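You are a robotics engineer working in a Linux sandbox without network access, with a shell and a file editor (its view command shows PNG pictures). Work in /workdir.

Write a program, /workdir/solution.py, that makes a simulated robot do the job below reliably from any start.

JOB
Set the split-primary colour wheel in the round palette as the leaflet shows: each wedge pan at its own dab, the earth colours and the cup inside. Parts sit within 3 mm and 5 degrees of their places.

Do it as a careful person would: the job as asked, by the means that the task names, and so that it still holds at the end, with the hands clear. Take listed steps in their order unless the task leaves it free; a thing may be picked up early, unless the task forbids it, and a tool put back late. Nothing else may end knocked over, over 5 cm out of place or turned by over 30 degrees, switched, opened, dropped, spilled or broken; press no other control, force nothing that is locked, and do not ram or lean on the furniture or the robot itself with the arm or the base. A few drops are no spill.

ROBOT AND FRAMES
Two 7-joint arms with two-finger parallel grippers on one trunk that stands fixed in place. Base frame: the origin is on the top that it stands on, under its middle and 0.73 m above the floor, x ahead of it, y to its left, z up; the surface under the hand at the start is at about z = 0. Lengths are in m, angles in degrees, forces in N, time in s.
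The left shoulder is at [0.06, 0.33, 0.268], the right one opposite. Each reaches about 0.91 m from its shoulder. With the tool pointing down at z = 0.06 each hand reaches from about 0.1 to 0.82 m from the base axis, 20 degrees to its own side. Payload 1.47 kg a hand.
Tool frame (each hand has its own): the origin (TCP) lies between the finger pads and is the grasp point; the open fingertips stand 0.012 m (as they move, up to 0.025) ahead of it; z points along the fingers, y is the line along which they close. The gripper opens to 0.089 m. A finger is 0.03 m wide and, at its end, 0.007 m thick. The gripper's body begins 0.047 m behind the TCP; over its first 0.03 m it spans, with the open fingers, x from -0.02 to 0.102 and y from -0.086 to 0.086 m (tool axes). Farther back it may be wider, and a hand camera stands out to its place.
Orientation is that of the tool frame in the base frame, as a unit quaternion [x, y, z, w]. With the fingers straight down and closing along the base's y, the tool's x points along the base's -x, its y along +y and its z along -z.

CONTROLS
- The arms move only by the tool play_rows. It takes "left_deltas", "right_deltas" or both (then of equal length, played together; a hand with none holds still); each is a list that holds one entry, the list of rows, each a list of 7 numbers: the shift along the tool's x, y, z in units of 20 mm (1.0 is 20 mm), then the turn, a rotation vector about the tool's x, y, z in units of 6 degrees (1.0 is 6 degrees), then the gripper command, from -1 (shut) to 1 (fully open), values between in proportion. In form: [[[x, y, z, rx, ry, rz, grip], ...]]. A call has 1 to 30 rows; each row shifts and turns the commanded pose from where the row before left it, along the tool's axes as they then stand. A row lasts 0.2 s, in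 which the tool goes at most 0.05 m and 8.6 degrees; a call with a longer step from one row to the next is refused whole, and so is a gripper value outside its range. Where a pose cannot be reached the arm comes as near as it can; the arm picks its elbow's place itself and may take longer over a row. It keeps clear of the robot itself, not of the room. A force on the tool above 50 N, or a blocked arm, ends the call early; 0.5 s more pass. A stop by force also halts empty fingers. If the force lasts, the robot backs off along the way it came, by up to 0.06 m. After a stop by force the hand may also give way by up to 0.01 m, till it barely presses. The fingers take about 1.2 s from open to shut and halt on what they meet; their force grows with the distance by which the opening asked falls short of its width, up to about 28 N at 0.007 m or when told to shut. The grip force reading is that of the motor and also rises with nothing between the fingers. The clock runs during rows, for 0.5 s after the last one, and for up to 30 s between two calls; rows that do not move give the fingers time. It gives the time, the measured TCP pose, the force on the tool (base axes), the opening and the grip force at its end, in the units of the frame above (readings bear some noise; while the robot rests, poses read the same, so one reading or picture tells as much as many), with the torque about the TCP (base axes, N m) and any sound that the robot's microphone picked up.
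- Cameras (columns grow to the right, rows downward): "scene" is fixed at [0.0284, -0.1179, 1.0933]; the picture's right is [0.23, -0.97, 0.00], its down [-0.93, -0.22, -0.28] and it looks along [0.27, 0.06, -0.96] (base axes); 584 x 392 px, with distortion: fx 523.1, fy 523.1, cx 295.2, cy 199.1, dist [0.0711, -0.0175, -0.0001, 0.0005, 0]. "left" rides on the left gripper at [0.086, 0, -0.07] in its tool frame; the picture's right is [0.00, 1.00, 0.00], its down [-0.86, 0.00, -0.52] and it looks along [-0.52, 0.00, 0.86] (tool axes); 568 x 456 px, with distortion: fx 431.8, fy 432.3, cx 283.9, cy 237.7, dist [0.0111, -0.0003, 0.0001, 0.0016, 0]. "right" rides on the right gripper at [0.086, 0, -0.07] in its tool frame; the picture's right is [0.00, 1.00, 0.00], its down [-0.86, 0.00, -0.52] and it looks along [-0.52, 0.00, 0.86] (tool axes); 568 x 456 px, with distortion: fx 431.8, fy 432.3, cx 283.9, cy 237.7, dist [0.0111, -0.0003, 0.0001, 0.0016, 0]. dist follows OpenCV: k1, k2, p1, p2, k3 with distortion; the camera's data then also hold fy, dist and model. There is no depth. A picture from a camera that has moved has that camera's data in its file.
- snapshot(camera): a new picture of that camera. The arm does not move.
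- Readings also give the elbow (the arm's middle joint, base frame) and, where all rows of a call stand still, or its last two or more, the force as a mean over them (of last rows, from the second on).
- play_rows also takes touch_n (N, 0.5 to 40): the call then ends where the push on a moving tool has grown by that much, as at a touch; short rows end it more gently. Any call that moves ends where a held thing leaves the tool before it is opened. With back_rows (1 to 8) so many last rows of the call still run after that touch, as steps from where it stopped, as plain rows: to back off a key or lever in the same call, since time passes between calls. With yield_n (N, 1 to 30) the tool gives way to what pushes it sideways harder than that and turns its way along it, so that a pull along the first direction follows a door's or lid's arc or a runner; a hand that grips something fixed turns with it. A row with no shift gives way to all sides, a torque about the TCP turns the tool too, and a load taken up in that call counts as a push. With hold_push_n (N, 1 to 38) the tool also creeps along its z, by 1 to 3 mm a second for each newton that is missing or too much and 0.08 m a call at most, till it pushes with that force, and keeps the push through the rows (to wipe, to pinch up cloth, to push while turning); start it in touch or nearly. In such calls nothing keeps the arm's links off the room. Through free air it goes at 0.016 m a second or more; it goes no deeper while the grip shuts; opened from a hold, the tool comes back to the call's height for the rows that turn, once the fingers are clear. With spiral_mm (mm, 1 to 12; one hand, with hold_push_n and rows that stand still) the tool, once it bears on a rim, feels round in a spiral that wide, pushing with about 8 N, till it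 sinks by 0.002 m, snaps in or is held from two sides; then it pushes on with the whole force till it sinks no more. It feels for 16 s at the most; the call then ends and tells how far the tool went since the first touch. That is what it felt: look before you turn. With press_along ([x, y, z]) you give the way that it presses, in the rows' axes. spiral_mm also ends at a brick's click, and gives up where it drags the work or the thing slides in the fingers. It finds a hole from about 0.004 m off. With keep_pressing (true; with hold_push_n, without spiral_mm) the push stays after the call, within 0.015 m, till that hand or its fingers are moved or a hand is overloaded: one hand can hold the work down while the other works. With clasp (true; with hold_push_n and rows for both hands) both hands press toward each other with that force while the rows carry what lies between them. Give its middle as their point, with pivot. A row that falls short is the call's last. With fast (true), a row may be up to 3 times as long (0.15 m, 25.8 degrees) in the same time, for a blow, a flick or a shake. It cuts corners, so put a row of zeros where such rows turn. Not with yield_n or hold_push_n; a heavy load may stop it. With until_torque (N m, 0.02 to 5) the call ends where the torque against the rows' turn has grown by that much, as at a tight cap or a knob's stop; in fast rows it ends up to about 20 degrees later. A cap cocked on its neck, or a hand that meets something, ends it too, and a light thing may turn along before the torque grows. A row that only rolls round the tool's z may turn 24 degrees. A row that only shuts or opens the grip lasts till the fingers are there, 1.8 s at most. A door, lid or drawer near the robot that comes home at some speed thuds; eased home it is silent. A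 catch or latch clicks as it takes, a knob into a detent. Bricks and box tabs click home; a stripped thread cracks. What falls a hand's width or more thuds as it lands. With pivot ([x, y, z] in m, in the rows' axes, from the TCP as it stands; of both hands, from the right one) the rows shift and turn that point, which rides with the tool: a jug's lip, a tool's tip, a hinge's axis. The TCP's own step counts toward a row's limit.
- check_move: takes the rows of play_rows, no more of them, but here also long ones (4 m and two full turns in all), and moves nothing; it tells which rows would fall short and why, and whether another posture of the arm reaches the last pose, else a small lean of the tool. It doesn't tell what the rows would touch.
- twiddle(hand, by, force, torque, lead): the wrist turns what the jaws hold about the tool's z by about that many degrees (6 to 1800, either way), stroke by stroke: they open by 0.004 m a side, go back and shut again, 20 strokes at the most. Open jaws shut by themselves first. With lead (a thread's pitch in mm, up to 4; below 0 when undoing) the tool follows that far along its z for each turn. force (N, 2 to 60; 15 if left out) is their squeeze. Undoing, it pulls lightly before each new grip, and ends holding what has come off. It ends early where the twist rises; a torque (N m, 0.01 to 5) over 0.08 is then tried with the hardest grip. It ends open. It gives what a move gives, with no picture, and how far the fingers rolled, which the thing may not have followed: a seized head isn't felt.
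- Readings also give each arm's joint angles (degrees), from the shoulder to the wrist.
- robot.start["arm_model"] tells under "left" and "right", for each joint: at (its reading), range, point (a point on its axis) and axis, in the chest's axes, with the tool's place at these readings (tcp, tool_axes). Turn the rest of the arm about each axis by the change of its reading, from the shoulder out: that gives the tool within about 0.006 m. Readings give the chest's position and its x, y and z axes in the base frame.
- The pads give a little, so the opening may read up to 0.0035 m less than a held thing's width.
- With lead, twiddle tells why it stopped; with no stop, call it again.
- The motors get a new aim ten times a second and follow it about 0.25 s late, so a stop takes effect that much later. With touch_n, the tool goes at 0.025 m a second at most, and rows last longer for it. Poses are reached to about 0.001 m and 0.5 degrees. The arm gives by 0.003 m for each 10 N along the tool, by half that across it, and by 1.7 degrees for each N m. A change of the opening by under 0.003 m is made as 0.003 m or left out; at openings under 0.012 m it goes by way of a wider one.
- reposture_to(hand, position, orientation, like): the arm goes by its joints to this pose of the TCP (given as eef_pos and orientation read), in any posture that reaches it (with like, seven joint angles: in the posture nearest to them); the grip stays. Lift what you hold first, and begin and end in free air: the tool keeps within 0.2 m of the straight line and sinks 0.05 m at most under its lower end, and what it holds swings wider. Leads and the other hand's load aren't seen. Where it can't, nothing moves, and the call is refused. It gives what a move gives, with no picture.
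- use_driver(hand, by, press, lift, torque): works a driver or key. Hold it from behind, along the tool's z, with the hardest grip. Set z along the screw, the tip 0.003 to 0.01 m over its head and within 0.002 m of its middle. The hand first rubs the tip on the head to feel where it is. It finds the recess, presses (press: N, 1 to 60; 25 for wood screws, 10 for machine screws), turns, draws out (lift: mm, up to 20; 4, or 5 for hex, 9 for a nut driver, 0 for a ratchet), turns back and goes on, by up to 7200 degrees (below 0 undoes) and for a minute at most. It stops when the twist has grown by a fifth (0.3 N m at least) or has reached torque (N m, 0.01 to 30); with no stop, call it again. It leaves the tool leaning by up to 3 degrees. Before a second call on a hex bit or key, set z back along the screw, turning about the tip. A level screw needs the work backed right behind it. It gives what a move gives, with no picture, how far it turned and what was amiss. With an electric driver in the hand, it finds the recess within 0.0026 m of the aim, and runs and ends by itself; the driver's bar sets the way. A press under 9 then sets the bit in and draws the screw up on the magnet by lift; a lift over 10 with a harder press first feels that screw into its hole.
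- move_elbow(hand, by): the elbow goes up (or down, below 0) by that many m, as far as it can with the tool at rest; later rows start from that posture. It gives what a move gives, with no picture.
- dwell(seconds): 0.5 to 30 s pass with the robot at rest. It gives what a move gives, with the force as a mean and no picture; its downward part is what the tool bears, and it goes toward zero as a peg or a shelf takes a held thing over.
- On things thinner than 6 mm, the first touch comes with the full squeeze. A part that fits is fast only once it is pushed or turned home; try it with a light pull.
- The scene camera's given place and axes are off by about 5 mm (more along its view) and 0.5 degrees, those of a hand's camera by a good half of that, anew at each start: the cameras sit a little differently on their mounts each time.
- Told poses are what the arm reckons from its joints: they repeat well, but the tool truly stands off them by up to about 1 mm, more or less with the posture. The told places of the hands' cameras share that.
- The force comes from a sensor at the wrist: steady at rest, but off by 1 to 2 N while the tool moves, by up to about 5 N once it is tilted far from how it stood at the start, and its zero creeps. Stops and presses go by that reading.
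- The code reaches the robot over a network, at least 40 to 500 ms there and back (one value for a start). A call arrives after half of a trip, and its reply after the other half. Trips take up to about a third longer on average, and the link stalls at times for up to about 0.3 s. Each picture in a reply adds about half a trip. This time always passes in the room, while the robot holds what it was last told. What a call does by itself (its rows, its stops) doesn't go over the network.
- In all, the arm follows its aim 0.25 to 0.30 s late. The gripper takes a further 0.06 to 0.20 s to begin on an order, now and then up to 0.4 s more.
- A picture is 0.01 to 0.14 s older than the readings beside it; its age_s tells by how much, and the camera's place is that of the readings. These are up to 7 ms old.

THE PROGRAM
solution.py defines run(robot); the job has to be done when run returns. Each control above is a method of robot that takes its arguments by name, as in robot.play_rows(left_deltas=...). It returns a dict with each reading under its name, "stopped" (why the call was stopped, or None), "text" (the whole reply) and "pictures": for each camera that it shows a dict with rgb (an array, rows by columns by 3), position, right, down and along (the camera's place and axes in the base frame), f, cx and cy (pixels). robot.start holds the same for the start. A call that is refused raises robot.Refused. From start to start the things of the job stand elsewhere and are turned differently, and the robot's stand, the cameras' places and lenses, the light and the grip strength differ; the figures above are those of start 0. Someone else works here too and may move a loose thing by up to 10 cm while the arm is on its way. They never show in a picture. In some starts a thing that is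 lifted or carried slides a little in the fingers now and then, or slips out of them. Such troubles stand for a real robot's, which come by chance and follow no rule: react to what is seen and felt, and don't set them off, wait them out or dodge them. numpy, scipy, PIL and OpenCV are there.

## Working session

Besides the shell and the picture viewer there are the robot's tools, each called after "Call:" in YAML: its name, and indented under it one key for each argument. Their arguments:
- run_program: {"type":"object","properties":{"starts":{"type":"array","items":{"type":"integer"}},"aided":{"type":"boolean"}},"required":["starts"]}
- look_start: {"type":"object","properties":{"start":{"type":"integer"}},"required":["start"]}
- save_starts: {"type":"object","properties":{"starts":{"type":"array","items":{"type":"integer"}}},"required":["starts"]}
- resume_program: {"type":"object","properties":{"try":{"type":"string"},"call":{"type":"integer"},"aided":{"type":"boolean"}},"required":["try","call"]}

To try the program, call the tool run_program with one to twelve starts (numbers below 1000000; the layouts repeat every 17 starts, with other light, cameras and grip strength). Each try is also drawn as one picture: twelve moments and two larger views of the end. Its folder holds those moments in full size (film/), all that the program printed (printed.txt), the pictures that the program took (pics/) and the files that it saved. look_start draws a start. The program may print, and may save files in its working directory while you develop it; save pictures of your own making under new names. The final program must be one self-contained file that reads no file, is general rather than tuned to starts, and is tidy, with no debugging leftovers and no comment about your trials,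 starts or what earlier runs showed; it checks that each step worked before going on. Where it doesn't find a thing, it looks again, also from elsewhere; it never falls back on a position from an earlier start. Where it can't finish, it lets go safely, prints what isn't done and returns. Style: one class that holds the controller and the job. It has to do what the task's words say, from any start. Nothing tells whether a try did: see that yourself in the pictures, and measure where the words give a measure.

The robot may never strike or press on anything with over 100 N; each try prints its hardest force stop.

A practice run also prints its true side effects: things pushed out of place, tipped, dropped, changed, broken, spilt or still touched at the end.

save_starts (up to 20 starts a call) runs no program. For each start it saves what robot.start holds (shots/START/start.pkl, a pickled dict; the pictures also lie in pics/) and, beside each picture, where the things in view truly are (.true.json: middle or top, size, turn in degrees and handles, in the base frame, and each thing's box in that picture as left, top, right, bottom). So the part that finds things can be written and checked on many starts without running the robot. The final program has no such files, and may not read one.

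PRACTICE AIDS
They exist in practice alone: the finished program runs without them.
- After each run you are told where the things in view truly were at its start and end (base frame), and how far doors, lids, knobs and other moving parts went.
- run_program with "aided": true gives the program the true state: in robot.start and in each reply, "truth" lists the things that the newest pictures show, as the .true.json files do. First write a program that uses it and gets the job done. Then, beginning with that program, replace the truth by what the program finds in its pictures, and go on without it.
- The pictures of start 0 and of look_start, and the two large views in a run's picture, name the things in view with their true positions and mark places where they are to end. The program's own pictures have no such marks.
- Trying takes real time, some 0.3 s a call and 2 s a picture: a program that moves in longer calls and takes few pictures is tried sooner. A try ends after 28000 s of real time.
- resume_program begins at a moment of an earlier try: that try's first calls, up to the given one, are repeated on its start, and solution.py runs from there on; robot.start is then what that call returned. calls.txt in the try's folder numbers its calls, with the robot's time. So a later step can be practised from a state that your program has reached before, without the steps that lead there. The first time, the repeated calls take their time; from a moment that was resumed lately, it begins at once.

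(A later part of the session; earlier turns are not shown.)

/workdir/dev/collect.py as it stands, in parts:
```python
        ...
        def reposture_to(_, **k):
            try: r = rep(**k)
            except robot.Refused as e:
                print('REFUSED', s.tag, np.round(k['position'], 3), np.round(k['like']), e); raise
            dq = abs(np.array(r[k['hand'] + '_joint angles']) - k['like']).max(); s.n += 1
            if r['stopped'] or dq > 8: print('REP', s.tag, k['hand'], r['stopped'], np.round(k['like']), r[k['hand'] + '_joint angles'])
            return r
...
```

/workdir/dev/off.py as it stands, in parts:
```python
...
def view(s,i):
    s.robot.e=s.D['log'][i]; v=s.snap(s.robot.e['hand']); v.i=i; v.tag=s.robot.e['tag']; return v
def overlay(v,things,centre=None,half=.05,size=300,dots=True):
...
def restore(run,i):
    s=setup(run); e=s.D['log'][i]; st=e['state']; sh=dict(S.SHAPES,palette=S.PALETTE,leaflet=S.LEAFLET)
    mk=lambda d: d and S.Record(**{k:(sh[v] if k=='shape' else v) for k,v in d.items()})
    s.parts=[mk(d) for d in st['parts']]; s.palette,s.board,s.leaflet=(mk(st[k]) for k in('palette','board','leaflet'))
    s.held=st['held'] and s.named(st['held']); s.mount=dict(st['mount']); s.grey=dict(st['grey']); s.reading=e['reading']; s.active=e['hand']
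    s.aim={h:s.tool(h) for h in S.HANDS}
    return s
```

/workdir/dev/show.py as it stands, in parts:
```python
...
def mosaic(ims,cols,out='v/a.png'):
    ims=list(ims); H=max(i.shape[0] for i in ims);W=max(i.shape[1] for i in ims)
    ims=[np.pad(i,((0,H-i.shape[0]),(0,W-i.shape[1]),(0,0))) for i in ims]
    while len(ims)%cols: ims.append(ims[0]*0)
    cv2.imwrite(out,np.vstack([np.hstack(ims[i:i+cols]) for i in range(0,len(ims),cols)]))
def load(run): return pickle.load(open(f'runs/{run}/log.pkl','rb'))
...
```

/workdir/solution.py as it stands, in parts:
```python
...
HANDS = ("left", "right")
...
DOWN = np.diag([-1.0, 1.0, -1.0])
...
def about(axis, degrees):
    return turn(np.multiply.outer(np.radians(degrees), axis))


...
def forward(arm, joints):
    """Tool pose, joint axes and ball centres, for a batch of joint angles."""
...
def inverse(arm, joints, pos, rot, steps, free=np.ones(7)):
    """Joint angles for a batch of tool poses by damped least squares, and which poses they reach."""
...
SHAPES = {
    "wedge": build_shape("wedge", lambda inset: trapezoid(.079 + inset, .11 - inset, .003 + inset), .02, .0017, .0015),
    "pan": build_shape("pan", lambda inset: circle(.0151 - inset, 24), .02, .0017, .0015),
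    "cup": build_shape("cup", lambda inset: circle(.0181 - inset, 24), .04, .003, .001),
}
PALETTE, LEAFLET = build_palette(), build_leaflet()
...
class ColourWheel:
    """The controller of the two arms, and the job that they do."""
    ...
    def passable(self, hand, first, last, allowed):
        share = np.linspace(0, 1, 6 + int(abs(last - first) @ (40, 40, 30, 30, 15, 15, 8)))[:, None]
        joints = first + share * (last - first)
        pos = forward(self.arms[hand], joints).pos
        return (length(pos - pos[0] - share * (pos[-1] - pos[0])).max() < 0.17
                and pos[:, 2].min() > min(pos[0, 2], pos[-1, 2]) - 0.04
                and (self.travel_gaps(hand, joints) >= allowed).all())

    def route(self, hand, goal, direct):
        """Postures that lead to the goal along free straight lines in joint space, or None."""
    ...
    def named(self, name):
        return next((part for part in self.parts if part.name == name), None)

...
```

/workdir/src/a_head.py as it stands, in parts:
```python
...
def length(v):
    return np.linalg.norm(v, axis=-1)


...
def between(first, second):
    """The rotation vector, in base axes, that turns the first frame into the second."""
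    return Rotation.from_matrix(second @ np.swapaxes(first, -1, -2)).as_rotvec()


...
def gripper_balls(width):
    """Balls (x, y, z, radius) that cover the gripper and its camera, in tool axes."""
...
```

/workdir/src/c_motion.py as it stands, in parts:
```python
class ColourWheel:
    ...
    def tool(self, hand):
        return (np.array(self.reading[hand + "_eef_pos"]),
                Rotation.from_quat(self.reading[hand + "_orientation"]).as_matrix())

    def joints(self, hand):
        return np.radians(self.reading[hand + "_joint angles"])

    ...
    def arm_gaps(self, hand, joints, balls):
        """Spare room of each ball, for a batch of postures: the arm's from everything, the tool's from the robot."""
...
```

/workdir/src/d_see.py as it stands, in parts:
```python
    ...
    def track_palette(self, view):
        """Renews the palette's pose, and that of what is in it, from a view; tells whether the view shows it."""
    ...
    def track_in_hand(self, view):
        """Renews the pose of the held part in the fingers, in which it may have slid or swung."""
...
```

```bash
cd /workdir && cat > t5.py <<'E'
from dev.off import *
R='010_start0'; ims=[]
for i in (24,41,44,47,54,57,60,66,69,72,75,78,81,87,88,91,96,105,114,117):
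    s=restore(R,i); v=view(s,i); s.track_in_hand(v); s.track_palette(v); p=s.held
    T=s.D['log'][i]['truth']; t=[t for t in T if p.name.split()[-1] in t['name'] and p.name.split()[0] in t['name']]; pal=[t for t in T if 'palette' in t['name']]
    print(i,p.name,s.active,t and ((p.pos-t[0]['centre'])*1e3).round(1),t and t[0]['yaw'],round(np.degrees(np.arctan2(p.rot[1,0],p.rot[0,0]))-90,1),'pal',(s.palette.pos*1e3).round(1),np.degrees(S.between(np.eye(3),s.palette.rot)[2]).round(2),pal and (pal[0]['centre'],pal[0]['yaw']))
    if i in(87,88,114): ims.append(overlay(v,[p,s.palette],p.pos-.02*S.Z,.06,420))
mosaic(ims,3)
E
python t5.py; grep -n -A14 '^ *4[0-9][0-9]\b.*79[3-4]\.' runs/010_start0/calls.txt | head -5; sed -n 500,503p runs/010_start0/calls.txt | cut -c1-300
```

```text
24 raw umber left [ 0.4 -0.4  0.6] 68.0 -224.9 pal [340.7 -44.8  27.1] 0.05 []
41 red sienna right [-0.1 -0.8 -0.1] 153.0 60.0 pal [340.  -45.1  26.9] 0.02 []
44 yellow ochre right [ 0.4 -0.3 -0. ] -89.0 -90.1 pal [340.1 -45.   27. ] 0.03 []
47 cool grey right [-0.1  0.5  0.6] -167.0 -135.0 pal [340.2 -45.1  27. ] 0.06 []
54 indigo left [0.8 0.  0.1] 179.0 -179.8 pal [340.6 -45.2  27.1] 0.07 []
57 sap green right [-0.4  0.   0.4] -81.0 -194.8 pal [340.  -44.5  27.2] 0.03 []
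60 steel cup right [-0.7 -1.3 -0.1] 1.0 -0.1 pal [339.7 -45.2  26.9] 0.04 []
66 permanent rose right [ 0.3  0.3 -0.1] -70.0 -69.8 pal [340.2 -44.6  27.3] -0.05 []
69 scarlet left [ 0.8 -0.4 -0.6] -110.0 -110.1 pal [341.  -44.8  27.2] -0.02 []
72 lemon yellow right [-0.1  0.5  0.6] 130.0 -229.7 pal [340.  -44.5  27.1] 0.11 []
75 gamboge left [-0.4  0.3 -0.2] 170.0 -189.7 pal [340.7 -44.9  27.2] 0.04 []
78 phthalo blue right [-1.1 -0.7 -1.6] 50.0 50.1 pal [339.9 -45.   27.1] -0.02 []
81 ultramarine left [ 0.  -0.2 -0.5] 10.0 10.1 pal [340.9 -44.9  27.3] 0.05 []
87 mixed violet right [-0.3  0.3  0. ] -30.0 -29.8 pal [340.6 -45.   27.5] -1.17 []
88 mixed violet right [-0.6  1.1 -0.2] -31.0 -31.3 pal [340.6 -45.   27.6] -1.29 []
91 mixed violet right [-0.3  0.9 -0.8] -31.0 -31.3 pal [340.5 -44.9  27.6] -1.28 []
96 mixed violet right [-0.4  0.4 -0.2] -31.0 -31.4 pal [340.5 -44.8  27.4] -1.32 []
105 mixed violet right [ 0.1  0.  -0.1] -31.0 -31.2 pal [340.7 -45.   27.4] -1.31 []
114 mixed violet right [ 0.5 -0.6 -0.1] -31.0 -31.2 pal [340.8 -45.   26.7] 0.7 []
117 mixed green left [ 0.4  0.6 -1.4] 91.0 -269.5 pal [340.6 -44.4  26.2] -0.29 []
488:488 793.0 s dwell
489:489 793.1 s snapshot
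490:490 793.5 s check_move
491-491 795.2 s play_rows
492-492 797.5 s play_rows
500 807.5 s play_rows
501 809.7 s play_rows
502 811.3 s play_rows
503 812.8 s play_rows
```

View /workdir/v/a.png

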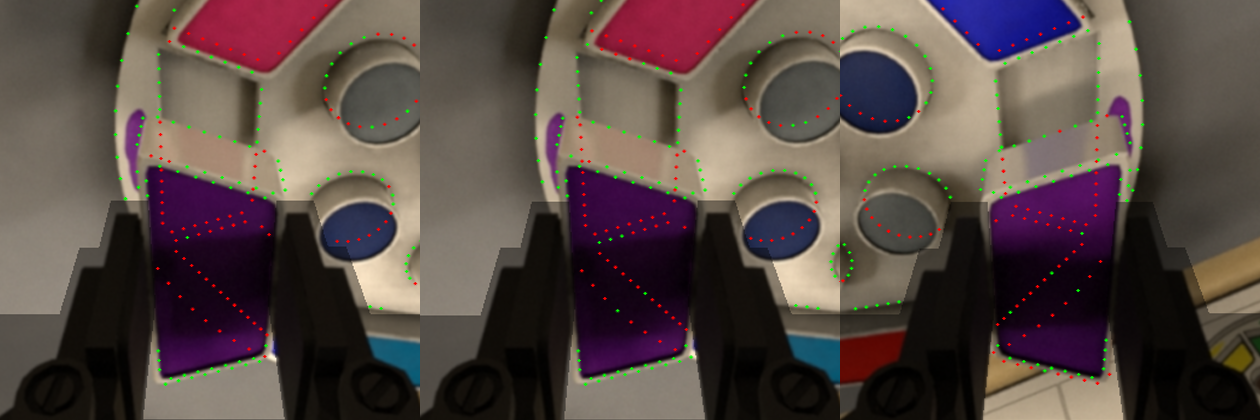

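```bash
cd /workdir && grep -n -i "spiral\|sank\|felt\|since the first" runs/006_start0/printed.txt | cut -c1-300; cat > t5.py <<'E'
from dev.off import *
R='010_start0'; ims=[]
for i in (18,19,20,21,22,26,27,30,31,36):
    s=restore(R,i); v=view(s,i)
    t=[t for t in s.D['log'][i]['truth'] if 'sienna' in t['name']][0]; print(i,t['centre'],t['yaw'],t['tilt'],v.pos)
    ims.append(overlay(v,[],np.array(t['centre']),.035,200))
mosaic(ims,5)
E
python t5.py; sed -n 1,60p runs/010_start0/trace.txt | grep "rec" | tail -8
```

```text
84:the right tool went since the first touch: [0.0015, 0.0049, 0.0]
18 [0.175, -0.333, 0.015] 95.0 90 [ 0.179 -0.335  0.198]
19 [0.175, -0.333, 0.015] 95.0 90 [ 0.248 -0.453  0.214]
20 [0.175, -0.333, 0.015] 95.0 90 [ 0.282 -0.241  0.213]
21 [0.175, -0.333, 0.015] 95.0 90 [ 0.311 -0.331  0.139]
22 [0.175, -0.333, 0.015] 95.0 90 [ 0.177 -0.334  0.199]
26 [0.175, -0.333, 0.015] 95.0 90 [ 0.189 -0.334  0.219]
27 [0.402, -0.616, 0.01] -141.0 180 [ 0.457 -0.705  0.163]
30 [0.402, -0.616, 0.01] -141.0 180 [ 0.342 -0.727  0.126]
31 [0.397, -0.62, 0.015] -91.0 90 [ 0.352 -0.708  0.168]
36 [0.397, -0.62, 0.015] -91.0 90 [ 0.266 -0.622  0.122]
 128 #22   rec [471. 133.] wedge [452.7 162.4  21.9] t1.2 q0.77 s223 c[221. 146.   3.]
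 128 #22   rec [ 389. -209.] pan [ 390.5 -207.2   22.1] t2.6 q0.77 s96 c[117. 122. 123.]
 128 #22   rec [333. 347.] wedge [308.6 327.1  21.7] t1.1 q0.85 s255 c[165.  24.  14.]
 128 #22   rec [ 361. -367.] pan [ 340.7 -382.6   22. ] t0.9 q0.77 s119 c[71. 94. 22.]
 128 #22   rec [ 209. -285.] None
 128 #22   rec [ 361. -471.] None
 128 #22   rec [267. 213.] wedge [245.5 190.   21.6] t0.5 q0.75 s219 c[ 25. 114.  36.]
 225 #29   rec [ 401. -615.] pan [ 402.8 -615.9   10.3] t179.9 q0.66 s54 cNone
```

View /workdir/v/a.png

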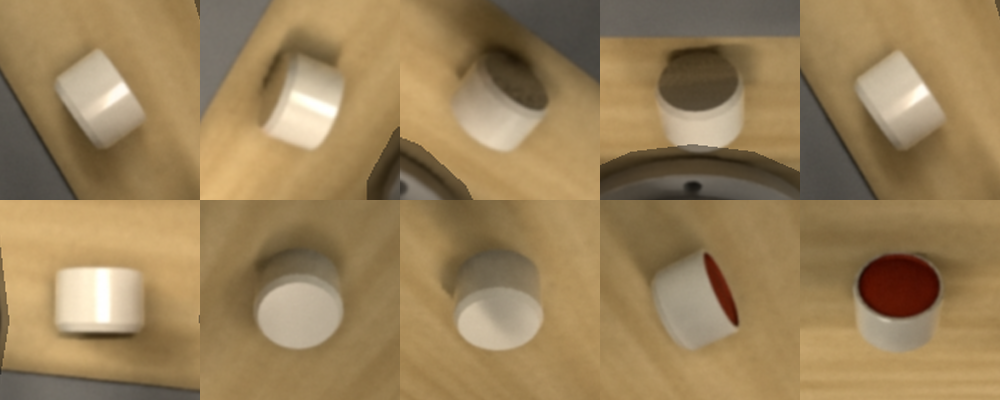

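```bash
cd /workdir && awk '$2>1120 && $2<1137' runs/010_start0/calls.txt | tr '\n' ';'; awk '$2>184 && $2<200' runs/010_start0/calls.txt | tr '\n' ';';  awk '$2>425 && $2<441' runs/010_start0/calls.txt | tr '\n' ';'; cat > t5.py <<'E'
from dev.off import *
R='010_start0'
for i in (26,49,119):
    s=restore(R,i); print(i,np.degrees(s.joints(s.active)),s.tool(s.active)[0],s.tool(s.active)[1][:,0])
print(s.D['start']['arm_model']['right']['range'])
E
python t5.py
```

```text
717 1121.1 s reposture_to;718 1122.2 s dwell;719 1122.4 s snapshot;720 1122.7 s check_move;721 1124.4 s play_rows;722 1126.7 s play_rows;723 1128.8 s play_rows;724 1130.5 s play_rows;725 1131.7 s reposture_to;726 1133.2 s reposture_to;727 1134.9 s reposture_to;728 1136.7 s reposture_to;103 185.0 s dwell;104 185.2 s snapshot;105 185.4 s check_move;106 187.3 s play_rows;107 189.8 s play_rows;108 191.8 s play_rows;109 193.9 s play_rows;246 426.0 s dwell;247 426.1 s snapshot;248 426.4 s check_move;249 428.2 s play_rows;250 430.8 s play_rows;251 432.8 s play_rows;252 434.9 s play_rows;253 437.4 s reposture_to;254 438.8 s reposture_to;26 [103.3  49.9 -96.9 152.2  28.4  93.8 139.7] [ 0.191 -0.331  0.104] [-0.658 -0.066  0.75 ]
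49 [  83.8  -27.7  -35.   160.8  159.1  -44.6 -112.6] [0.182 0.239 0.107] [ 1.     0.004 -0.016]
119 [ 72.  -20.  -32.2 156.  163.8 -41.6 134.9] [ 0.214 -0.239  0.107] [-0.15   0.989  0.003]
[[-175.0, 175.0], [-116.0, 118.0], [-175.0, 175.0], [-3.0, 181.0], [-175.0, 175.0], [-95.0, 178.0], [-175.0, 175.0]]
```

```bash
cd /workdir && cat > dev/probe_head.py <<'E'

import pickle
np.set_printoptions(precision=3, suppress=True, linewidth=200)
def restore(robot, run, i):
    D = pickle.load(open('/workdir/runs/%s/log.pkl' % run, 'rb')); e = D['log'][i]; st = e['state']; sh = dict(SHAPES, palette=PALETTE, leaflet=LEAFLET)
    s = ColourWheel(Record(start=D['start'])); s.robot = robot; s.reading = robot.start
    mk = lambda d: d and Record(**{k: (sh[v] if k == 'shape' else v) for k, v in d.items()})
    s.parts = [mk(d) for d in st['parts']]; s.palette, s.board, s.leaflet = (mk(st[k]) for k in ('palette', 'board', 'leaflet'))
    s.held = st['held'] and s.named(st['held']); s.mount = dict(st['mount']); s.grey = dict(st['grey']); s.active = e['hand']
    s.aim = {h: s.tool(h) for h in HANDS}
    return s
E
cat > /tmp/p.py <<'E'
def run(robot):
    s = restore(robot, '010_start0', 119); h='right'; arm=s.arms[h]
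    def go(q, tag=''):
        q=np.radians(q); f=forward(arm,q); q0=s.joints(h); P=forward(arm,q0+np.linspace(0,1,20)[:,None]*(q-q0))
        info='from %s to %s z %.3f %.3f min %.3f tilt %.0f'%(np.degrees(q0).round(),np.degrees(q).round(),P.pos[0,2],P.pos[-1,2],P.pos[:,2].min(),np.degrees(np.arccos(-P.rot[:,2,2].max())))
        try:
            s.reading=robot.reposture_to(hand=h,position=f.pos[0].tolist(),orientation=Rotation.from_matrix(f.rot[0]).as_quat().tolist(),like=np.degrees(q).tolist())
            print('ok',info,'got',np.degrees(s.joints(h)).round(),s.reading['t']); return True
        except robot.Refused as e: print('REF',info); return False
    goal=np.radians([32,-5,0,144,0,40,2])
    for d in (True,False,False):
        r=s.route(h,goal,d); print('route',len(r))
        if all(go(np.degrees(q)) for q in r): break
E
cat src/*.py dev/probe_head.py /tmp/p.py > solution.py
```

```text
(no output)
```

Call:
resume_program:
  try: "010_start0"
  call: 724

```text
start 0: the program ran to its end; ended at 1131 s after 6 calls; force stops 0; side effects: wheel orange is still touched; picture: runs/011_start0/film.png
truly, at the start (base frame, m): scarlet wedge pan middle [0.308, 0.327, 0.022], turned -118.0 degrees; mixed orange wedge pan middle [0.214, -0.239, 0.022], turned -82.0 degrees; gamboge wedge pan middle [0.452, 0.162, 0.022], turned -71.0 degrees; lemon yellow wedge pan middle [0.34, -0.333, 0.022], turned 178.0 degrees; mixed green wedge pan middle [0.245, 0.19, 0.022], turned -112.0 degrees; phthalo blue wedge pan middle [0.416, -0.49, 0.015], turned -179.0 degrees; ultramarine wedge pan middle [0.34, 0.227, 0.022], turned -52.0 degrees; mixed violet wedge pan middle [0.459, -0.236, 0.022], turned -63.0 degrees; permanent rose wedge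 pan middle [0.309, -0.467, 0.022], turned -171.0 degrees; yellow ochre round pan middle [0.34, 0.155, 0.022], turned -90.0 degrees; red sienna round pan middle [0.175, -0.333, 0.015], turned 95.0 degrees; raw umber round pan middle [0.437, 0.293, 0.022], turned 67.0 degrees; sap green round pan middle [0.34, -0.383, 0.022], turned -111.0 degrees; indigo round pan middle [0.181, 0.238, 0.01], turned -116.0 degrees; cool grey round pan middle [0.39, -0.208, 0.022], turned 148.0 degrees; steel dipper cup middle [0.435, -0.363, 0.032], turned -90.0 degrees
truly, at the end (base frame, m): scarlet wedge pan middle [0.429, -0.077, 0.03], turned -110.0 degrees; mixed orange wedge pan middle [0.388, -0.13, 0.09], turned 64.0 degrees; gamboge wedge pan middle [0.324, -0.138, 0.03], turned 170.0 degrees; lemon yellow wedge pan middle [0.268, -0.106, 0.03], turned 130.0 degrees; mixed green wedge pan middle [0.246, -0.045, 0.03], turned 90.0 degrees; phthalo blue wedge pan middle [0.268, 0.016, 0.03], turned 50.0 degrees; ultramarine wedge pan middle [0.324, 0.048, 0.03], turned 10.0 degrees; mixed violet wedge pan middle [0.387, 0.037, 0.03], turned -29.0 degrees; permanent rose wedge pan middle [0.429, -0.013, 0.03], turned -70.0 degrees; yellow ochre round pan middle [0.383, -0.069, 0.03], turned -90.0 degrees; red sienna round pan middle [0.341, -0.094, 0.03], turned 145.0 degrees; raw umber round pan middle [0.298, -0.069, 0.03], turned 68.0 degrees; sap green round pan middle [0.298, -0.021, 0.03], turned -81.0 degrees; indigo round pan middle [0.34, 0.005, 0.03], turned 180.0 degrees; cool grey round pan middle [0.383, -0.02, 0.03], turned -167.0 degrees; steel dipper cup middle [0.341, -0.044, 0.04], turned 1.0 degrees
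route 2
ok from [ 73. -19. -34. 156. 164. -42. 134.] to [ 72. -12. -19. 150. 130. -26.  98.] z 0.106 0.134 min 0.106 tilt 28 got [ 71. -12. -19. 150. 130. -27.  97.] 1127.5
REF from [ 71. -12. -19. 150. 130. -27.  97.] to [ 32.  -5.   0. 144.   0.  40.   2.] z 0.134 0.112 min 0.112 tilt 42
route 2
ok from [ 71. -12. -19. 150. 130. -27.  97.] to [ 72. -17. -29. 159.  96. -11.  71.] z 0.134 0.120 min 0.120 tilt 34 got [ 73. -17. -30. 159.  98. -11.  69.] 1129.2
REF from [ 73. -17. -30. 159.  98. -11.  69.] to [ 32.  -5.   0. 144.   0.  40.   2.] z 0.121 0.112 min 0.112 tilt 38
route 2
ok from [ 73. -17. -30. 159.  98. -11.  69.] to [ 76. -16. -32. 160.  93.  -8.  66.] z 0.121 0.111 min 0.111 tilt 34 got [ 77. -17. -34. 160.  93.  -8.  66.] 1130.5
REF from [ 77. -17. -34. 160.  93.  -8.  66.] to [ 32.  -5.   0. 144.   0.  40.   2.] z 0.112 0.112 min 0.112 tilt 36
```

```bash
cd /workdir && python - <<'E'
t=open('/tmp/p.py').read()
t=t[:t.index("    goal=np")]+'''    a=np.array([72,-12,-19,150,130,-26,98.]); b=np.array([32,-5,0,144,0,40,2.]); go(a)
    for f in (.9,.8,.7,.6,.5,.4,.3):
        if go(a+f*(b-a)): break
    go(b); go(a)
    for d in ([0,0,0,0,0,40,0],[0,0,0,0,60,0,0],[0,0,0,0,0,0,160],[0,-10,0,-10,120,0,0],[0,-10,0,-10,150,-40,120]):
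        go(b); go(b+d)
'''
open('/tmp/p.py','w').write(t)
E
cat src/*.py dev/probe_head.py /tmp/p.py > solution.py
```

```text
(no output)
```

Call:
resume_program:
  try: "010_start0"
  call: 724

```text
start 0: the program ran to its end; ended at 1133 s after 20 calls; force stops 0; side effects: wheel orange is still touched; picture: runs/012_start0/film.png
truly, at the start (base frame, m): scarlet wedge pan middle [0.308, 0.327, 0.022], turned -118.0 degrees; mixed orange wedge pan middle [0.214, -0.239, 0.022], turned -82.0 degrees; gamboge wedge pan middle [0.452, 0.162, 0.022], turned -71.0 degrees; lemon yellow wedge pan middle [0.34, -0.333, 0.022], turned 178.0 degrees; mixed green wedge pan middle [0.245, 0.19, 0.022], turned -112.0 degrees; phthalo blue wedge pan middle [0.416, -0.49, 0.015], turned -179.0 degrees; ultramarine wedge pan middle [0.34, 0.227, 0.022], turned -52.0 degrees; mixed violet wedge pan middle [0.459, -0.236, 0.022], turned -63.0 degrees; permanent rose wedge pan middle [0.309, -0.467, 0.022], turned -171.0 degrees; yellow ochre round pan middle [0.34, 0.155, 0.022], turned -90.0 degrees; red sienna round pan middle [0.175, -0.333, 0.015], turned 95.0 degrees; raw umber round pan middle [0.437, 0.293, 0.022], turned 67.0 degrees; sap green round pan middle [0.34, -0.383, 0.022], turned -111.0 degrees; indigo round pan middle [0.181, 0.238, 0.01], turned -116.0 degrees; cool grey round pan middle [0.39, -0.208, 0.022], turned 148.0 degrees; steel dipper cup middle [0.435, -0.363, 0.032], turned -90.0 degrees
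truly, at the end (base frame, m): scarlet wedge pan middle [0.429, -0.077, 0.03], turned -110.0 degrees; mixed orange wedge pan middle [0.519, -0.087, 0.277], turned -59.0 degrees; gamboge wedge pan middle [0.324, -0.138, 0.03], turned 170.0 degrees; lemon yellow wedge pan middle [0.268, -0.106, 0.03], turned 130.0 degrees; mixed green wedge pan middle [0.246, -0.045, 0.03], turned 90.0 degrees; phthalo blue wedge pan middle [0.268, 0.016, 0.03], turned 50.0 degrees; ultramarine wedge pan middle [0.324, 0.048, 0.03], turned 10.0 degrees; mixed violet wedge pan middle [0.387, 0.037, 0.03], turned -29.0 degrees; permanent rose wedge pan middle [0.429, -0.013, 0.03], turned -70.0 degrees; yellow ochre round pan middle [0.383, -0.069, 0.03], turned -90.0 degrees; red sienna round pan middle [0.341, -0.094, 0.03], turned 145.0 degrees; raw umber round pan middle [0.298, -0.069, 0.03], turned 68.0 degrees; sap green round pan middle [0.298, -0.021, 0.03], turned -81.0 degrees; indigo round pan middle [0.34, 0.005, 0.03], turned 180.0 degrees; cool grey round pan middle [0.383, -0.02, 0.03], turned -167.0 degrees; steel dipper cup middle [0.341, -0.044, 0.04], turned 1.0 degrees
k from [ 73. -19. -34. 156. 164. -42. 134.] to [ 72. -12. -19. 150. 130. -26.  98.] z 0.106 0.135 min 0.106 tilt 28 got [ 70. -12. -17. 150. 131. -26.  97.] 1127.4
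REF from [ 70. -12. -17. 150. 131. -26.  97.] to [ 36.  -6.  -2. 145.  13.  33.  12.] z 0.134 0.125 min 0.125 tilt 42
REF from [ 70. -12. -17. 150. 131. -26.  97.] to [ 40.  -6.  -4. 145.  26.  27.  21.] z 0.134 0.141 min 0.134 tilt 42
REF from [ 70. -12. -17. 150. 131. -26.  97.] to [ 44.  -7.  -6. 146.  39.  20.  31.] z 0.134 0.158 min 0.134 tilt 42
REF from [ 70. -12. -17. 150. 131. -26.  97.] to [ 48.  -8.  -8. 146.  52.  14.  40.] z 0.134 0.172 min 0.134 tilt 42
REF from [ 70. -12. -17. 150. 131. -26.  97.] to [ 52.  -8. -10. 147.  65.   7.  50.] z 0.134 0.181 min 0.134 tilt 42
REF from [ 70. -12. -17. 150. 131. -26.  97.] to [ 56.  -9. -11. 148.  78.   0.  60.] z 0.134 0.183 min 0.134 tilt 42
REF from [ 70. -12. -17. 150. 131. -26.  97.] to [ 60. -10. -13. 148.  91.  -6.  69.] z 0.134 0.177 min 0.134 tilt 41
REF from [ 70. -12. -17. 150. 131. -26.  97.] to [ 32.  -5.   0. 144.   0.  40.   2.] z 0.134 0.112 min 0.112 tilt 42
ok from [ 70. -12. -17. 150. 131. -26.  97.] to [ 72. -12. -19. 150. 130. -26.  98.] z 0.134 0.135 min 0.134 tilt 28 got [ 70. -12. -18. 150. 131. -26.  97.] 1129.5
REF from [ 70. -12. -18. 150. 131. -26.  97.] to [ 32.  -5.   0. 144.   0.  40.   2.] z 0.135 0.112 min 0.112 tilt 42
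REF from [ 70. -12. -18. 150. 131. -26.  97.] to [ 32.  -5.   0. 144.   0.  80.   2.] z 0.135 0.117 min 0.108 tilt 42
REF from [ 70. -12. -18. 150. 131. -26.  97.] to [ 32.  -5.   0. 144.   0.  40.   2.] z 0.135 0.112 min 0.112 tilt 42
REF from [ 70. -12. -18. 150. 131. -26.  97.] to [ 32.  -5.   0. 144.  60.  40.   2.] z 0.135 0.145 min 0.135 tilt 43
REF from [ 70. -12. -18. 150. 131. -26.  97.] to [ 32.  -5.   0. 144.   0.  40.   2.] z 0.135 0.112 min 0.112 tilt 42
REF from [ 70. -12. -18. 150. 131. -26.  97.] to [ 32.  -5.   0. 144.   0.  40. 162.] z 0.135 0.112 min 0.112 tilt 42
REF from [ 70. -12. -18. 150. 131. -26.  97.] to [ 32.  -5.   0. 144.   0.  40.   2.] z 0.135 0.112 min 0.112 tilt 42
REF from [ 70. -12. -18. 150. 131. -26.  97.] to [ 32. -15.   0. 134. 120.  40.   2.] z 0.135 0.395 min 0.135 tilt 85
REF from [ 70. -12. -18. 150. 131. -26.  97.] to [ 32.  -5.   0. 144.   0.  40.   2.] z 0.135 0.112 min 0.112 tilt 42
ok from [ 70. -12. -18. 150. 131. -26.  97.] to [ 32. -15.   0. 134. 150.   0. 122.] z 0.135 0.289 min 0.135 tilt 61 got [ 32. -15.   0. 134. 151.  -0. 121.] 1133.3
```

```bash
cd /workdir && cat > t5.py <<'E'
from dev.off import *
s=restore('010_start0',119); arm=s.arms['right']; b=S.gripper_balls(.031)
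n=[('room',14),('rest',14),('wrist-upper',6),('tool-rest',len(b)),('tool-upper',len(b)),('tool-5',len(b))]
names=[f'{a}{i}' for a,k in n for i in range(k)]
print('left',np.degrees(s.joints('left')),s.tool('left')[0])
A=[70,-12,-17,150,131,-26,97]
for tag,a,c in (('ok',[73,-19,-34,156,164,-42,134],A),('ok',A,[72,-17,-29,159,96,-11,71]),('REF',A,[60,-10,-13,148,91,-6,69]),('ok',A,[32,-15,0,134,150,0,122]),('REF',A,[32,-15,0,134,120,40,2]),('REF',[77,-17,-34,160,93,-8,66],[32,-5,0,144,0,40,2])):
    q=np.radians(np.linspace(a,c,9)); f=S.forward(arm,q); G=s.arm_gaps('right',q,b)
    print(tag,f.pos[[0,4,8]].round(2).tolist(),'z',f.rot[8][:,2].round(2),'x',f.rot[8][:,0].round(2),'%.3f'%G.min(),names[G.min(0).argmin()], 'turn',np.degrees(S.length(S.between(f.rot[0],f.rot[8]))).round())
E
python t5.py
```

```text
left [-28.4 -38.8  -0.1 138.6   0.1  80.1  61.5] [0.31  0.465 0.3  ]
ok [[0.21, -0.24, 0.1], [0.29, -0.22, 0.11], [0.35, -0.15, 0.13]] z [ 0.45  0.14 -0.88] x [-0.89  0.08 -0.44] 0.031 tool-upper43 turn 83.0
ok [[0.35, -0.15, 0.13], [0.38, -0.15, 0.13], [0.39, -0.15, 0.13]] z [ 0.45  0.34 -0.83] x [-0.49 -0.68 -0.55] 0.034 tool-547 turn 52.0
REF [[0.35, -0.15, 0.13], [0.41, -0.11, 0.16], [0.43, -0.07, 0.18]] z [ 0.5   0.43 -0.75] x [-0.26 -0.75 -0.61] 0.034 tool-547 turn 65.0
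ok [[0.35, -0.15, 0.13], [0.42, -0.11, 0.19], [0.5, -0.1, 0.29]] z [ 0.74  0.46 -0.49] x [-0.52  0.86  0.03] 0.034 tool-547 turn 69.0
REF [[0.35, -0.15, 0.13], [0.44, -0.03, 0.23], [0.48, 0.03, 0.4]] z [ 0.4   0.91 -0.09] x [ 0.65 -0.36 -0.67] 0.034 tool-547 turn 114.0
REF [[0.38, -0.14, 0.11], [0.4, -0.06, 0.15], [0.39, -0.12, 0.11]] z [ 0.01  0.01 -1.  ] x [0.87 0.5  0.02] 0.034 tool-547 turn 151.0
```

```bash
cd /workdir && cat > /tmp/p.py <<'E'
import time
def run(robot):
    s = restore(robot, '010_start0', 119); h='right'; arm=s.arms[h]; rng=np.random.default_rng(1); log=[]
    def go(q):
        f=forward(arm,q); q0=s.joints(h); t=time.time()
        try:
            s.reading=robot.reposture_to(hand=h,position=f.pos[0].tolist(),orientation=Rotation.from_matrix(f.rot[0]).as_quat().tolist(),like=np.degrees(q).tolist()); ok=True
        except robot.Refused as e: ok=False
        log.append((n,q0,q,ok,s.joints(h),time.time()-t)); return ok
    def walk(q):
        f=1
        for _ in range(14):
            if go(s.joints(h)+f*(q-s.joints(h))):
                if f==1: return True
                f=min(1,f*2)
            else: f/=2
    n=0; walk(np.radians([72,-12,-19,150,130,-26,98.])); n=1; walk(np.radians([32,-5,0,144,0,40,2.]))
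    s.parts=[p for p in s.parts if p.name!='mixed orange']
    while n<70 and len(log)<400:
        pos=rng.uniform((.17,-.5,.14),(.42,0,.25)); rot=about(Z,rng.uniform(0,360))@about(X,rng.uniform(0,55))@about(Z,rng.uniform(0,360))@DOWN
        sw=rng.uniform(-1.6,1.6); w=[(0,1.2),(-1.4,1.2),(1.4,1.2),(-2.7,-.9),(2.7,-.9)][rng.integers(5)]
        q,ok=inverse(arm,np.array([[.4-sw,-.2,sw,2,*w,0]]),pos[None],rot[None],25,1.*(np.arange(7)!=2))
        if ok[0] and s.passable(h,s.joints(h),q[0],0): n+=1; walk(q[0])
    pickle.dump(log,open('moves.pkl','wb')); print(len(log),sum(l[3] for l in log))
E
cat src/*.py dev/probe_head.py /tmp/p.py > solution.py
```

```text
(no output)
```

Call:
resume_program:
  try: "010_start0"
  call: 724

```text
start 0: the program ran to its end; ended at 1403 s after 111 calls; force stops 0; side effects: wheel orange is still touched; picture: runs/013_start0/film.png
truly, at the start (base frame, m): scarlet wedge pan middle [0.308, 0.327, 0.022], turned -118.0 degrees; mixed orange wedge pan middle [0.214, -0.239, 0.022], turned -82.0 degrees; gamboge wedge pan middle [0.452, 0.162, 0.022], turned -71.0 degrees; lemon yellow wedge pan middle [0.34, -0.333, 0.022], turned 178.0 degrees; mixed green wedge pan middle [0.245, 0.19, 0.022], turned -112.0 degrees; phthalo blue wedge pan middle [0.416, -0.49, 0.015], turned -179.0 degrees; ultramarine wedge pan middle [0.34, 0.227, 0.022], turned -52.0 degrees; mixed violet wedge pan middle [0.459, -0.236, 0.022], turned -63.0 degrees; permanent rose wedge pan middle [0.309, -0.467, 0.022], turned -171.0 degrees; yellow ochre round pan middle [0.34, 0.155, 0.022], turned -90.0 degrees; red sienna round pan middle [0.175, -0.333, 0.015], turned 95.0 degrees; raw umber round pan middle [0.437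, 0.293, 0.022], turned 67.0 degrees; sap green round pan middle [0.34, -0.383, 0.022], turned -111.0 degrees; indigo round pan middle [0.181, 0.238, 0.01], turned -116.0 degrees; cool grey round pan middle [0.39, -0.208, 0.022], turned 148.0 degrees; steel dipper cup middle [0.435, -0.363, 0.032], turned -90.0 degrees
truly, at the end (base frame, m): scarlet wedge pan middle [0.429, -0.077, 0.03], turned -110.0 degrees; mixed orange wedge pan middle [0.347, -0.104, 0.136], turned 175.0 degrees; gamboge wedge pan middle [0.324, -0.138, 0.03], turned 170.0 degrees; lemon yellow wedge pan middle [0.268, -0.106, 0.03], turned 130.0 degrees; mixed green wedge pan middle [0.246, -0.045, 0.03], turned 90.0 degrees; phthalo blue wedge pan middle [0.268, 0.016, 0.03], turned 50.0 degrees; ultramarine wedge pan middle [0.324, 0.048, 0.03], turned 10.0 degrees; mixed violet wedge pan middle [0.387, 0.037, 0.03], turned -29.0 degrees; permanent rose wedge pan middle [0.429, -0.013, 0.03], turned -70.0 degrees; yellow ochre round pan middle [0.383, -0.069, 0.03], turned -90.0 degrees; red sienna round pan middle [0.341, -0.094, 0.03], turned 145.0 degrees; raw umber round pan middle [0.298, -0.069, 0.03], turned 68.0 degrees; sap green round pan middle [0.298, -0.021, 0.03], turned -81.0 degrees; indigo round pan middle [0.34, 0.005, 0.03], turned 180.0 degrees; cool grey round pan middle [0.383, -0.02, 0.03], turned -167.0 degrees; steel dipper cup middle [0.341, -0.044, 0.04], turned 1.0 degrees
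111 91
```

```bash
cd /workdir && cat > t5.py <<'E'
from dev.off import *
s=restore('010_start0',119); arm=s.arms['right']
L=pickle.load(open('runs/013_start0/moves.pkl','rb')); bad={l[0] for l in L if not l[3]}
D=lambda q:np.degrees(q).round().astype(int)
for n,q0,q,ok,got,t in L:
    f=S.forward(arm,q)
    if n in bad: print(n,int(ok),D(q),f.pos[0].round(2),'x',f.rot[0][:,0].round(1),'%.1f'%t, abs(D(got-q)).max() if ok else '')
print('dev',sorted(abs(D(l[4]-l[2])).max() for l in L if l[3])[-12:],'t',np.sort([l[5] for l in L if l[3]])[::9].round(1))
E
python t5.py
```

```text
1 0 [ 32  -5   0 144   0  40   2] [ 0.39 -0.12  0.11] x [0.9 0.5 0. ] 0.5 
1 0 [ 51  -8  -9 147  65   7  50] [ 0.44 -0.04  0.18] x [ 0.4 -0.8 -0.4] 0.4 
1 0 [ 61 -10 -13 148  98  -9  74] [ 0.43 -0.09  0.17] x [-0.4 -0.7 -0.6] 0.3 
1 1 [ 65 -11 -15 149 115 -18  85] [ 0.4  -0.12  0.15] x [-0.7 -0.3 -0.6] 1.3 2
1 0 [ 59  -9 -13 148  86  -4  65] [ 0.44 -0.06  0.18] x [-0.1 -0.8 -0.6] 0.3 
1 1 [ 63 -10 -15 148 100 -11  75] [ 0.43 -0.09  0.17] x [-0.5 -0.6 -0.6] 1.3 1
1 1 [ 56  -9 -12 147  75   2  57] [ 0.44 -0.05  0.18] x [ 0.2 -0.9 -0.5] 1.6 5
1 1 [ 47  -7  -8 146  37  20  30] [ 0.42 -0.04  0.16] x [ 0.9 -0.4 -0. ] 2.2 2
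1 1 [ 32  -5   0 144   0  40   2] [ 0.39 -0.12  0.11] x [0.9 0.5 0. ] 2.0 1
13 0 [ 76  30 -61  93   9 110  40] [ 0.41 -0.18  0.24] x [ 0.8 -0.6 -0.3] 0.4 
13 1 [ 65  -3 -45 132  28  83 -44] [ 0.3  -0.12  0.17] x [ 0.6  0.8 -0.1] 2.6 5
13 1 [ 76  30 -61  93   9 110  40] [ 0.41 -0.18  0.24] x [ 0.8 -0.6 -0.3] 3.7 3
20 0 [  61  -28   10  158  -16   44 -142] [ 0.21 -0.04  0.16] x [-0.7 -0.7 -0.2] 0.7 
20 0 [ 75 -14 -11 142 -10  74  -2] [ 0.21 -0.1   0.16] x [ 0.3  0.9 -0.4] 0.5 
20 1 [ 82  -7 -22 134  -7  89  67] [ 0.21 -0.12  0.17] x [ 1.  -0.1 -0.2] 2.6 1
20 1 [ 71 -18  -5 146 -12  66 -37] [ 0.21 -0.08  0.15] x [-0.3  0.9 -0.3] 3.3 1
20 1 [  61  -28   10  158  -16   44 -142] [ 0.21 -0.04  0.16] x [-0.7 -0.7 -0.2] 3.3 1
21 0 [110 -18 -42 137 -58  66  94] [ 0.35 -0.02  0.22] x [0.8 0.1 0.6] 0.6 
21 1 [ 86 -23 -16 148 -38  55 -23] [ 0.26 -0.03  0.19] x [-0.4  0.9 -0.2] 3.6 3
21 1 [110 -18 -42 137 -58  66  94] [ 0.35 -0.02  0.22] x [0.8 0.1 0.6] 3.7 2
25 0 [  89  -20  -54  143  -44   74 -126] [ 0.38 -0.24  0.15] x [-1.  -0.1 -0. ] 0.6 
25 1 [ 45 -17   0 139 -40  63  20] [ 0.41 -0.15  0.23] x [0.7 0.7 0. ] 4.3 2
25 1 [  89  -20  -54  143  -44   74 -126] [ 0.38 -0.24  0.15] x [-1.  -0.1 -0. ] 4.8 3
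30 0 [  68  -44  -55  144   -7  105 -125] [ 0.2  -0.28  0.23] x [-0.6  0.3  0.7] 0.6 
30 0 [ 86 -40 -51 144 -16 101  18] [ 0.21 -0.25  0.21] x [ 0.6  0.5 -0.6] 0.4 
30 1 [ 94 -38 -49 144 -21  99  90] [ 0.22 -0.23  0.2 ] x [ 0.9 -0.5 -0.2] 2.6 5
30 0 [ 79 -39 -50 144 -13 102 -19] [ 0.21 -0.26  0.21] x [ 0.3  0.9 -0.4] 0.6 
30 1 [ 84 -37 -47 144 -16 100  34] [ 0.22 -0.25  0.21] x [ 0.8  0.2 -0.6] 2.2 4
30 1 [ 74 -39 -49 144 -10 102 -47] [ 0.21 -0.27  0.22] x [-0.   1.  -0.1] 2.7 3
30 1 [  68  -44  -55  144   -7  105 -125] [ 0.2  -0.28  0.23] x [-0.6  0.3  0.7] 2.6 1
33 0 [ 68 -49 -12 159 -13  63 -17] [ 0.23 -0.11  0.22] x [0.1 1.  0.1] 0.4 
33 1 [ 73 -51 -24 166 -47  74  45] [ 0.29 -0.22  0.17] x [0.8 0.6 0.2] 2.2 3
33 1 [ 68 -49 -12 159 -13  63 -17] [ 0.23 -0.11  0.22] x [0.1 1.  0.1] 2.2 2
36 0 [ 67 -19 -36 140  -7 106 147] [ 0.2  -0.26  0.22] x [-0.1 -0.8  0.6] 0.4 
36 1 [ 61 -39 -58 154 -11  64  85] [ 0.3  -0.25  0.14] x [ 0.3 -0.8 -0.4] 2.2 1
36 1 [ 67 -19 -36 140  -7 106 147] [ 0.2  -0.26  0.22] x [-0.1 -0.8  0.6] 2.3 5
47 0 [-26 -19  45 151 146 -42  48] [ 0.32 -0.4   0.18] x [-0.9 -0.  -0.3] 0.6 
47 1 [-50 -33  57 155  85  -4  77] [ 0.48 -0.43  0.26] x [-0.7 -0.6 -0.4] 2.2 2
47 0 [-26 -19  45 151 146 -42  48] [ 0.32 -0.4   0.18] x [-0.9 -0.  -0.3] 0.3 
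47 0 [-37 -26  50 153 114 -23  63] [ 0.43 -0.44  0.24] x [-0.8 -0.3 -0.5] 0.2 
47 1 [-43 -29  52 154  99 -14  71] [ 0.46 -0.44  0.26] x [-0.7 -0.5 -0.5] 1.3 1
47 1 [-34 -24  48 152 122 -29  59] [ 0.41 -0.44  0.22] x [-0.8 -0.3 -0.5] 1.4 2
47 1 [-26 -19  45 151 146 -42  48] [ 0.32 -0.4   0.18] x [-0.9 -0.  -0.3] 1.5 3
49 0 [ 52 -23   4 155  96   1 -58] [ 0.35 -0.02  0.22] x [0.8 0.1 0.6] 0.5 
49 1 [ 15  -8  23 143 134 -34  43] [ 0.41 -0.25  0.17] x [-0.8 -0.6 -0.3] 3.2 0
49 0 [ 52 -23   4 155  96   1 -58] [ 0.35 -0.02  0.22] x [0.8 0.1 0.6] 0.3 
49 1 [ 34 -15  14 149 115 -17  -7] [ 0.42 -0.14  0.2 ] x [ 0.4 -0.9  0. ] 2.2 2
49 0 [ 52 -23   4 155  96   1 -58] [ 0.35 -0.02  0.22] x [0.8 0.1 0.6] 0.3 
49 1 [ 44 -19   8 151 106  -8 -33] [ 0.4  -0.07  0.21] x [ 0.8 -0.5  0.3] 1.5 3
49 1 [ 52 -23   4 155  96   1 -58] [ 0.35 -0.02  0.22] x [0.8 0.1 0.6] 1.4 2
dev [np.int64(5), np.int64(5), np.int64(5), np.int64(5), np.int64(5), np.int64(5), np.int64(5), np.int64(6), np.int64(7), np.int64(8), np.int64(8), np.int64(19)] t [1.3 1.7 2.2 2.6 2.8 3.2 3.4 3.7 4.4 5.2 7.1]
```

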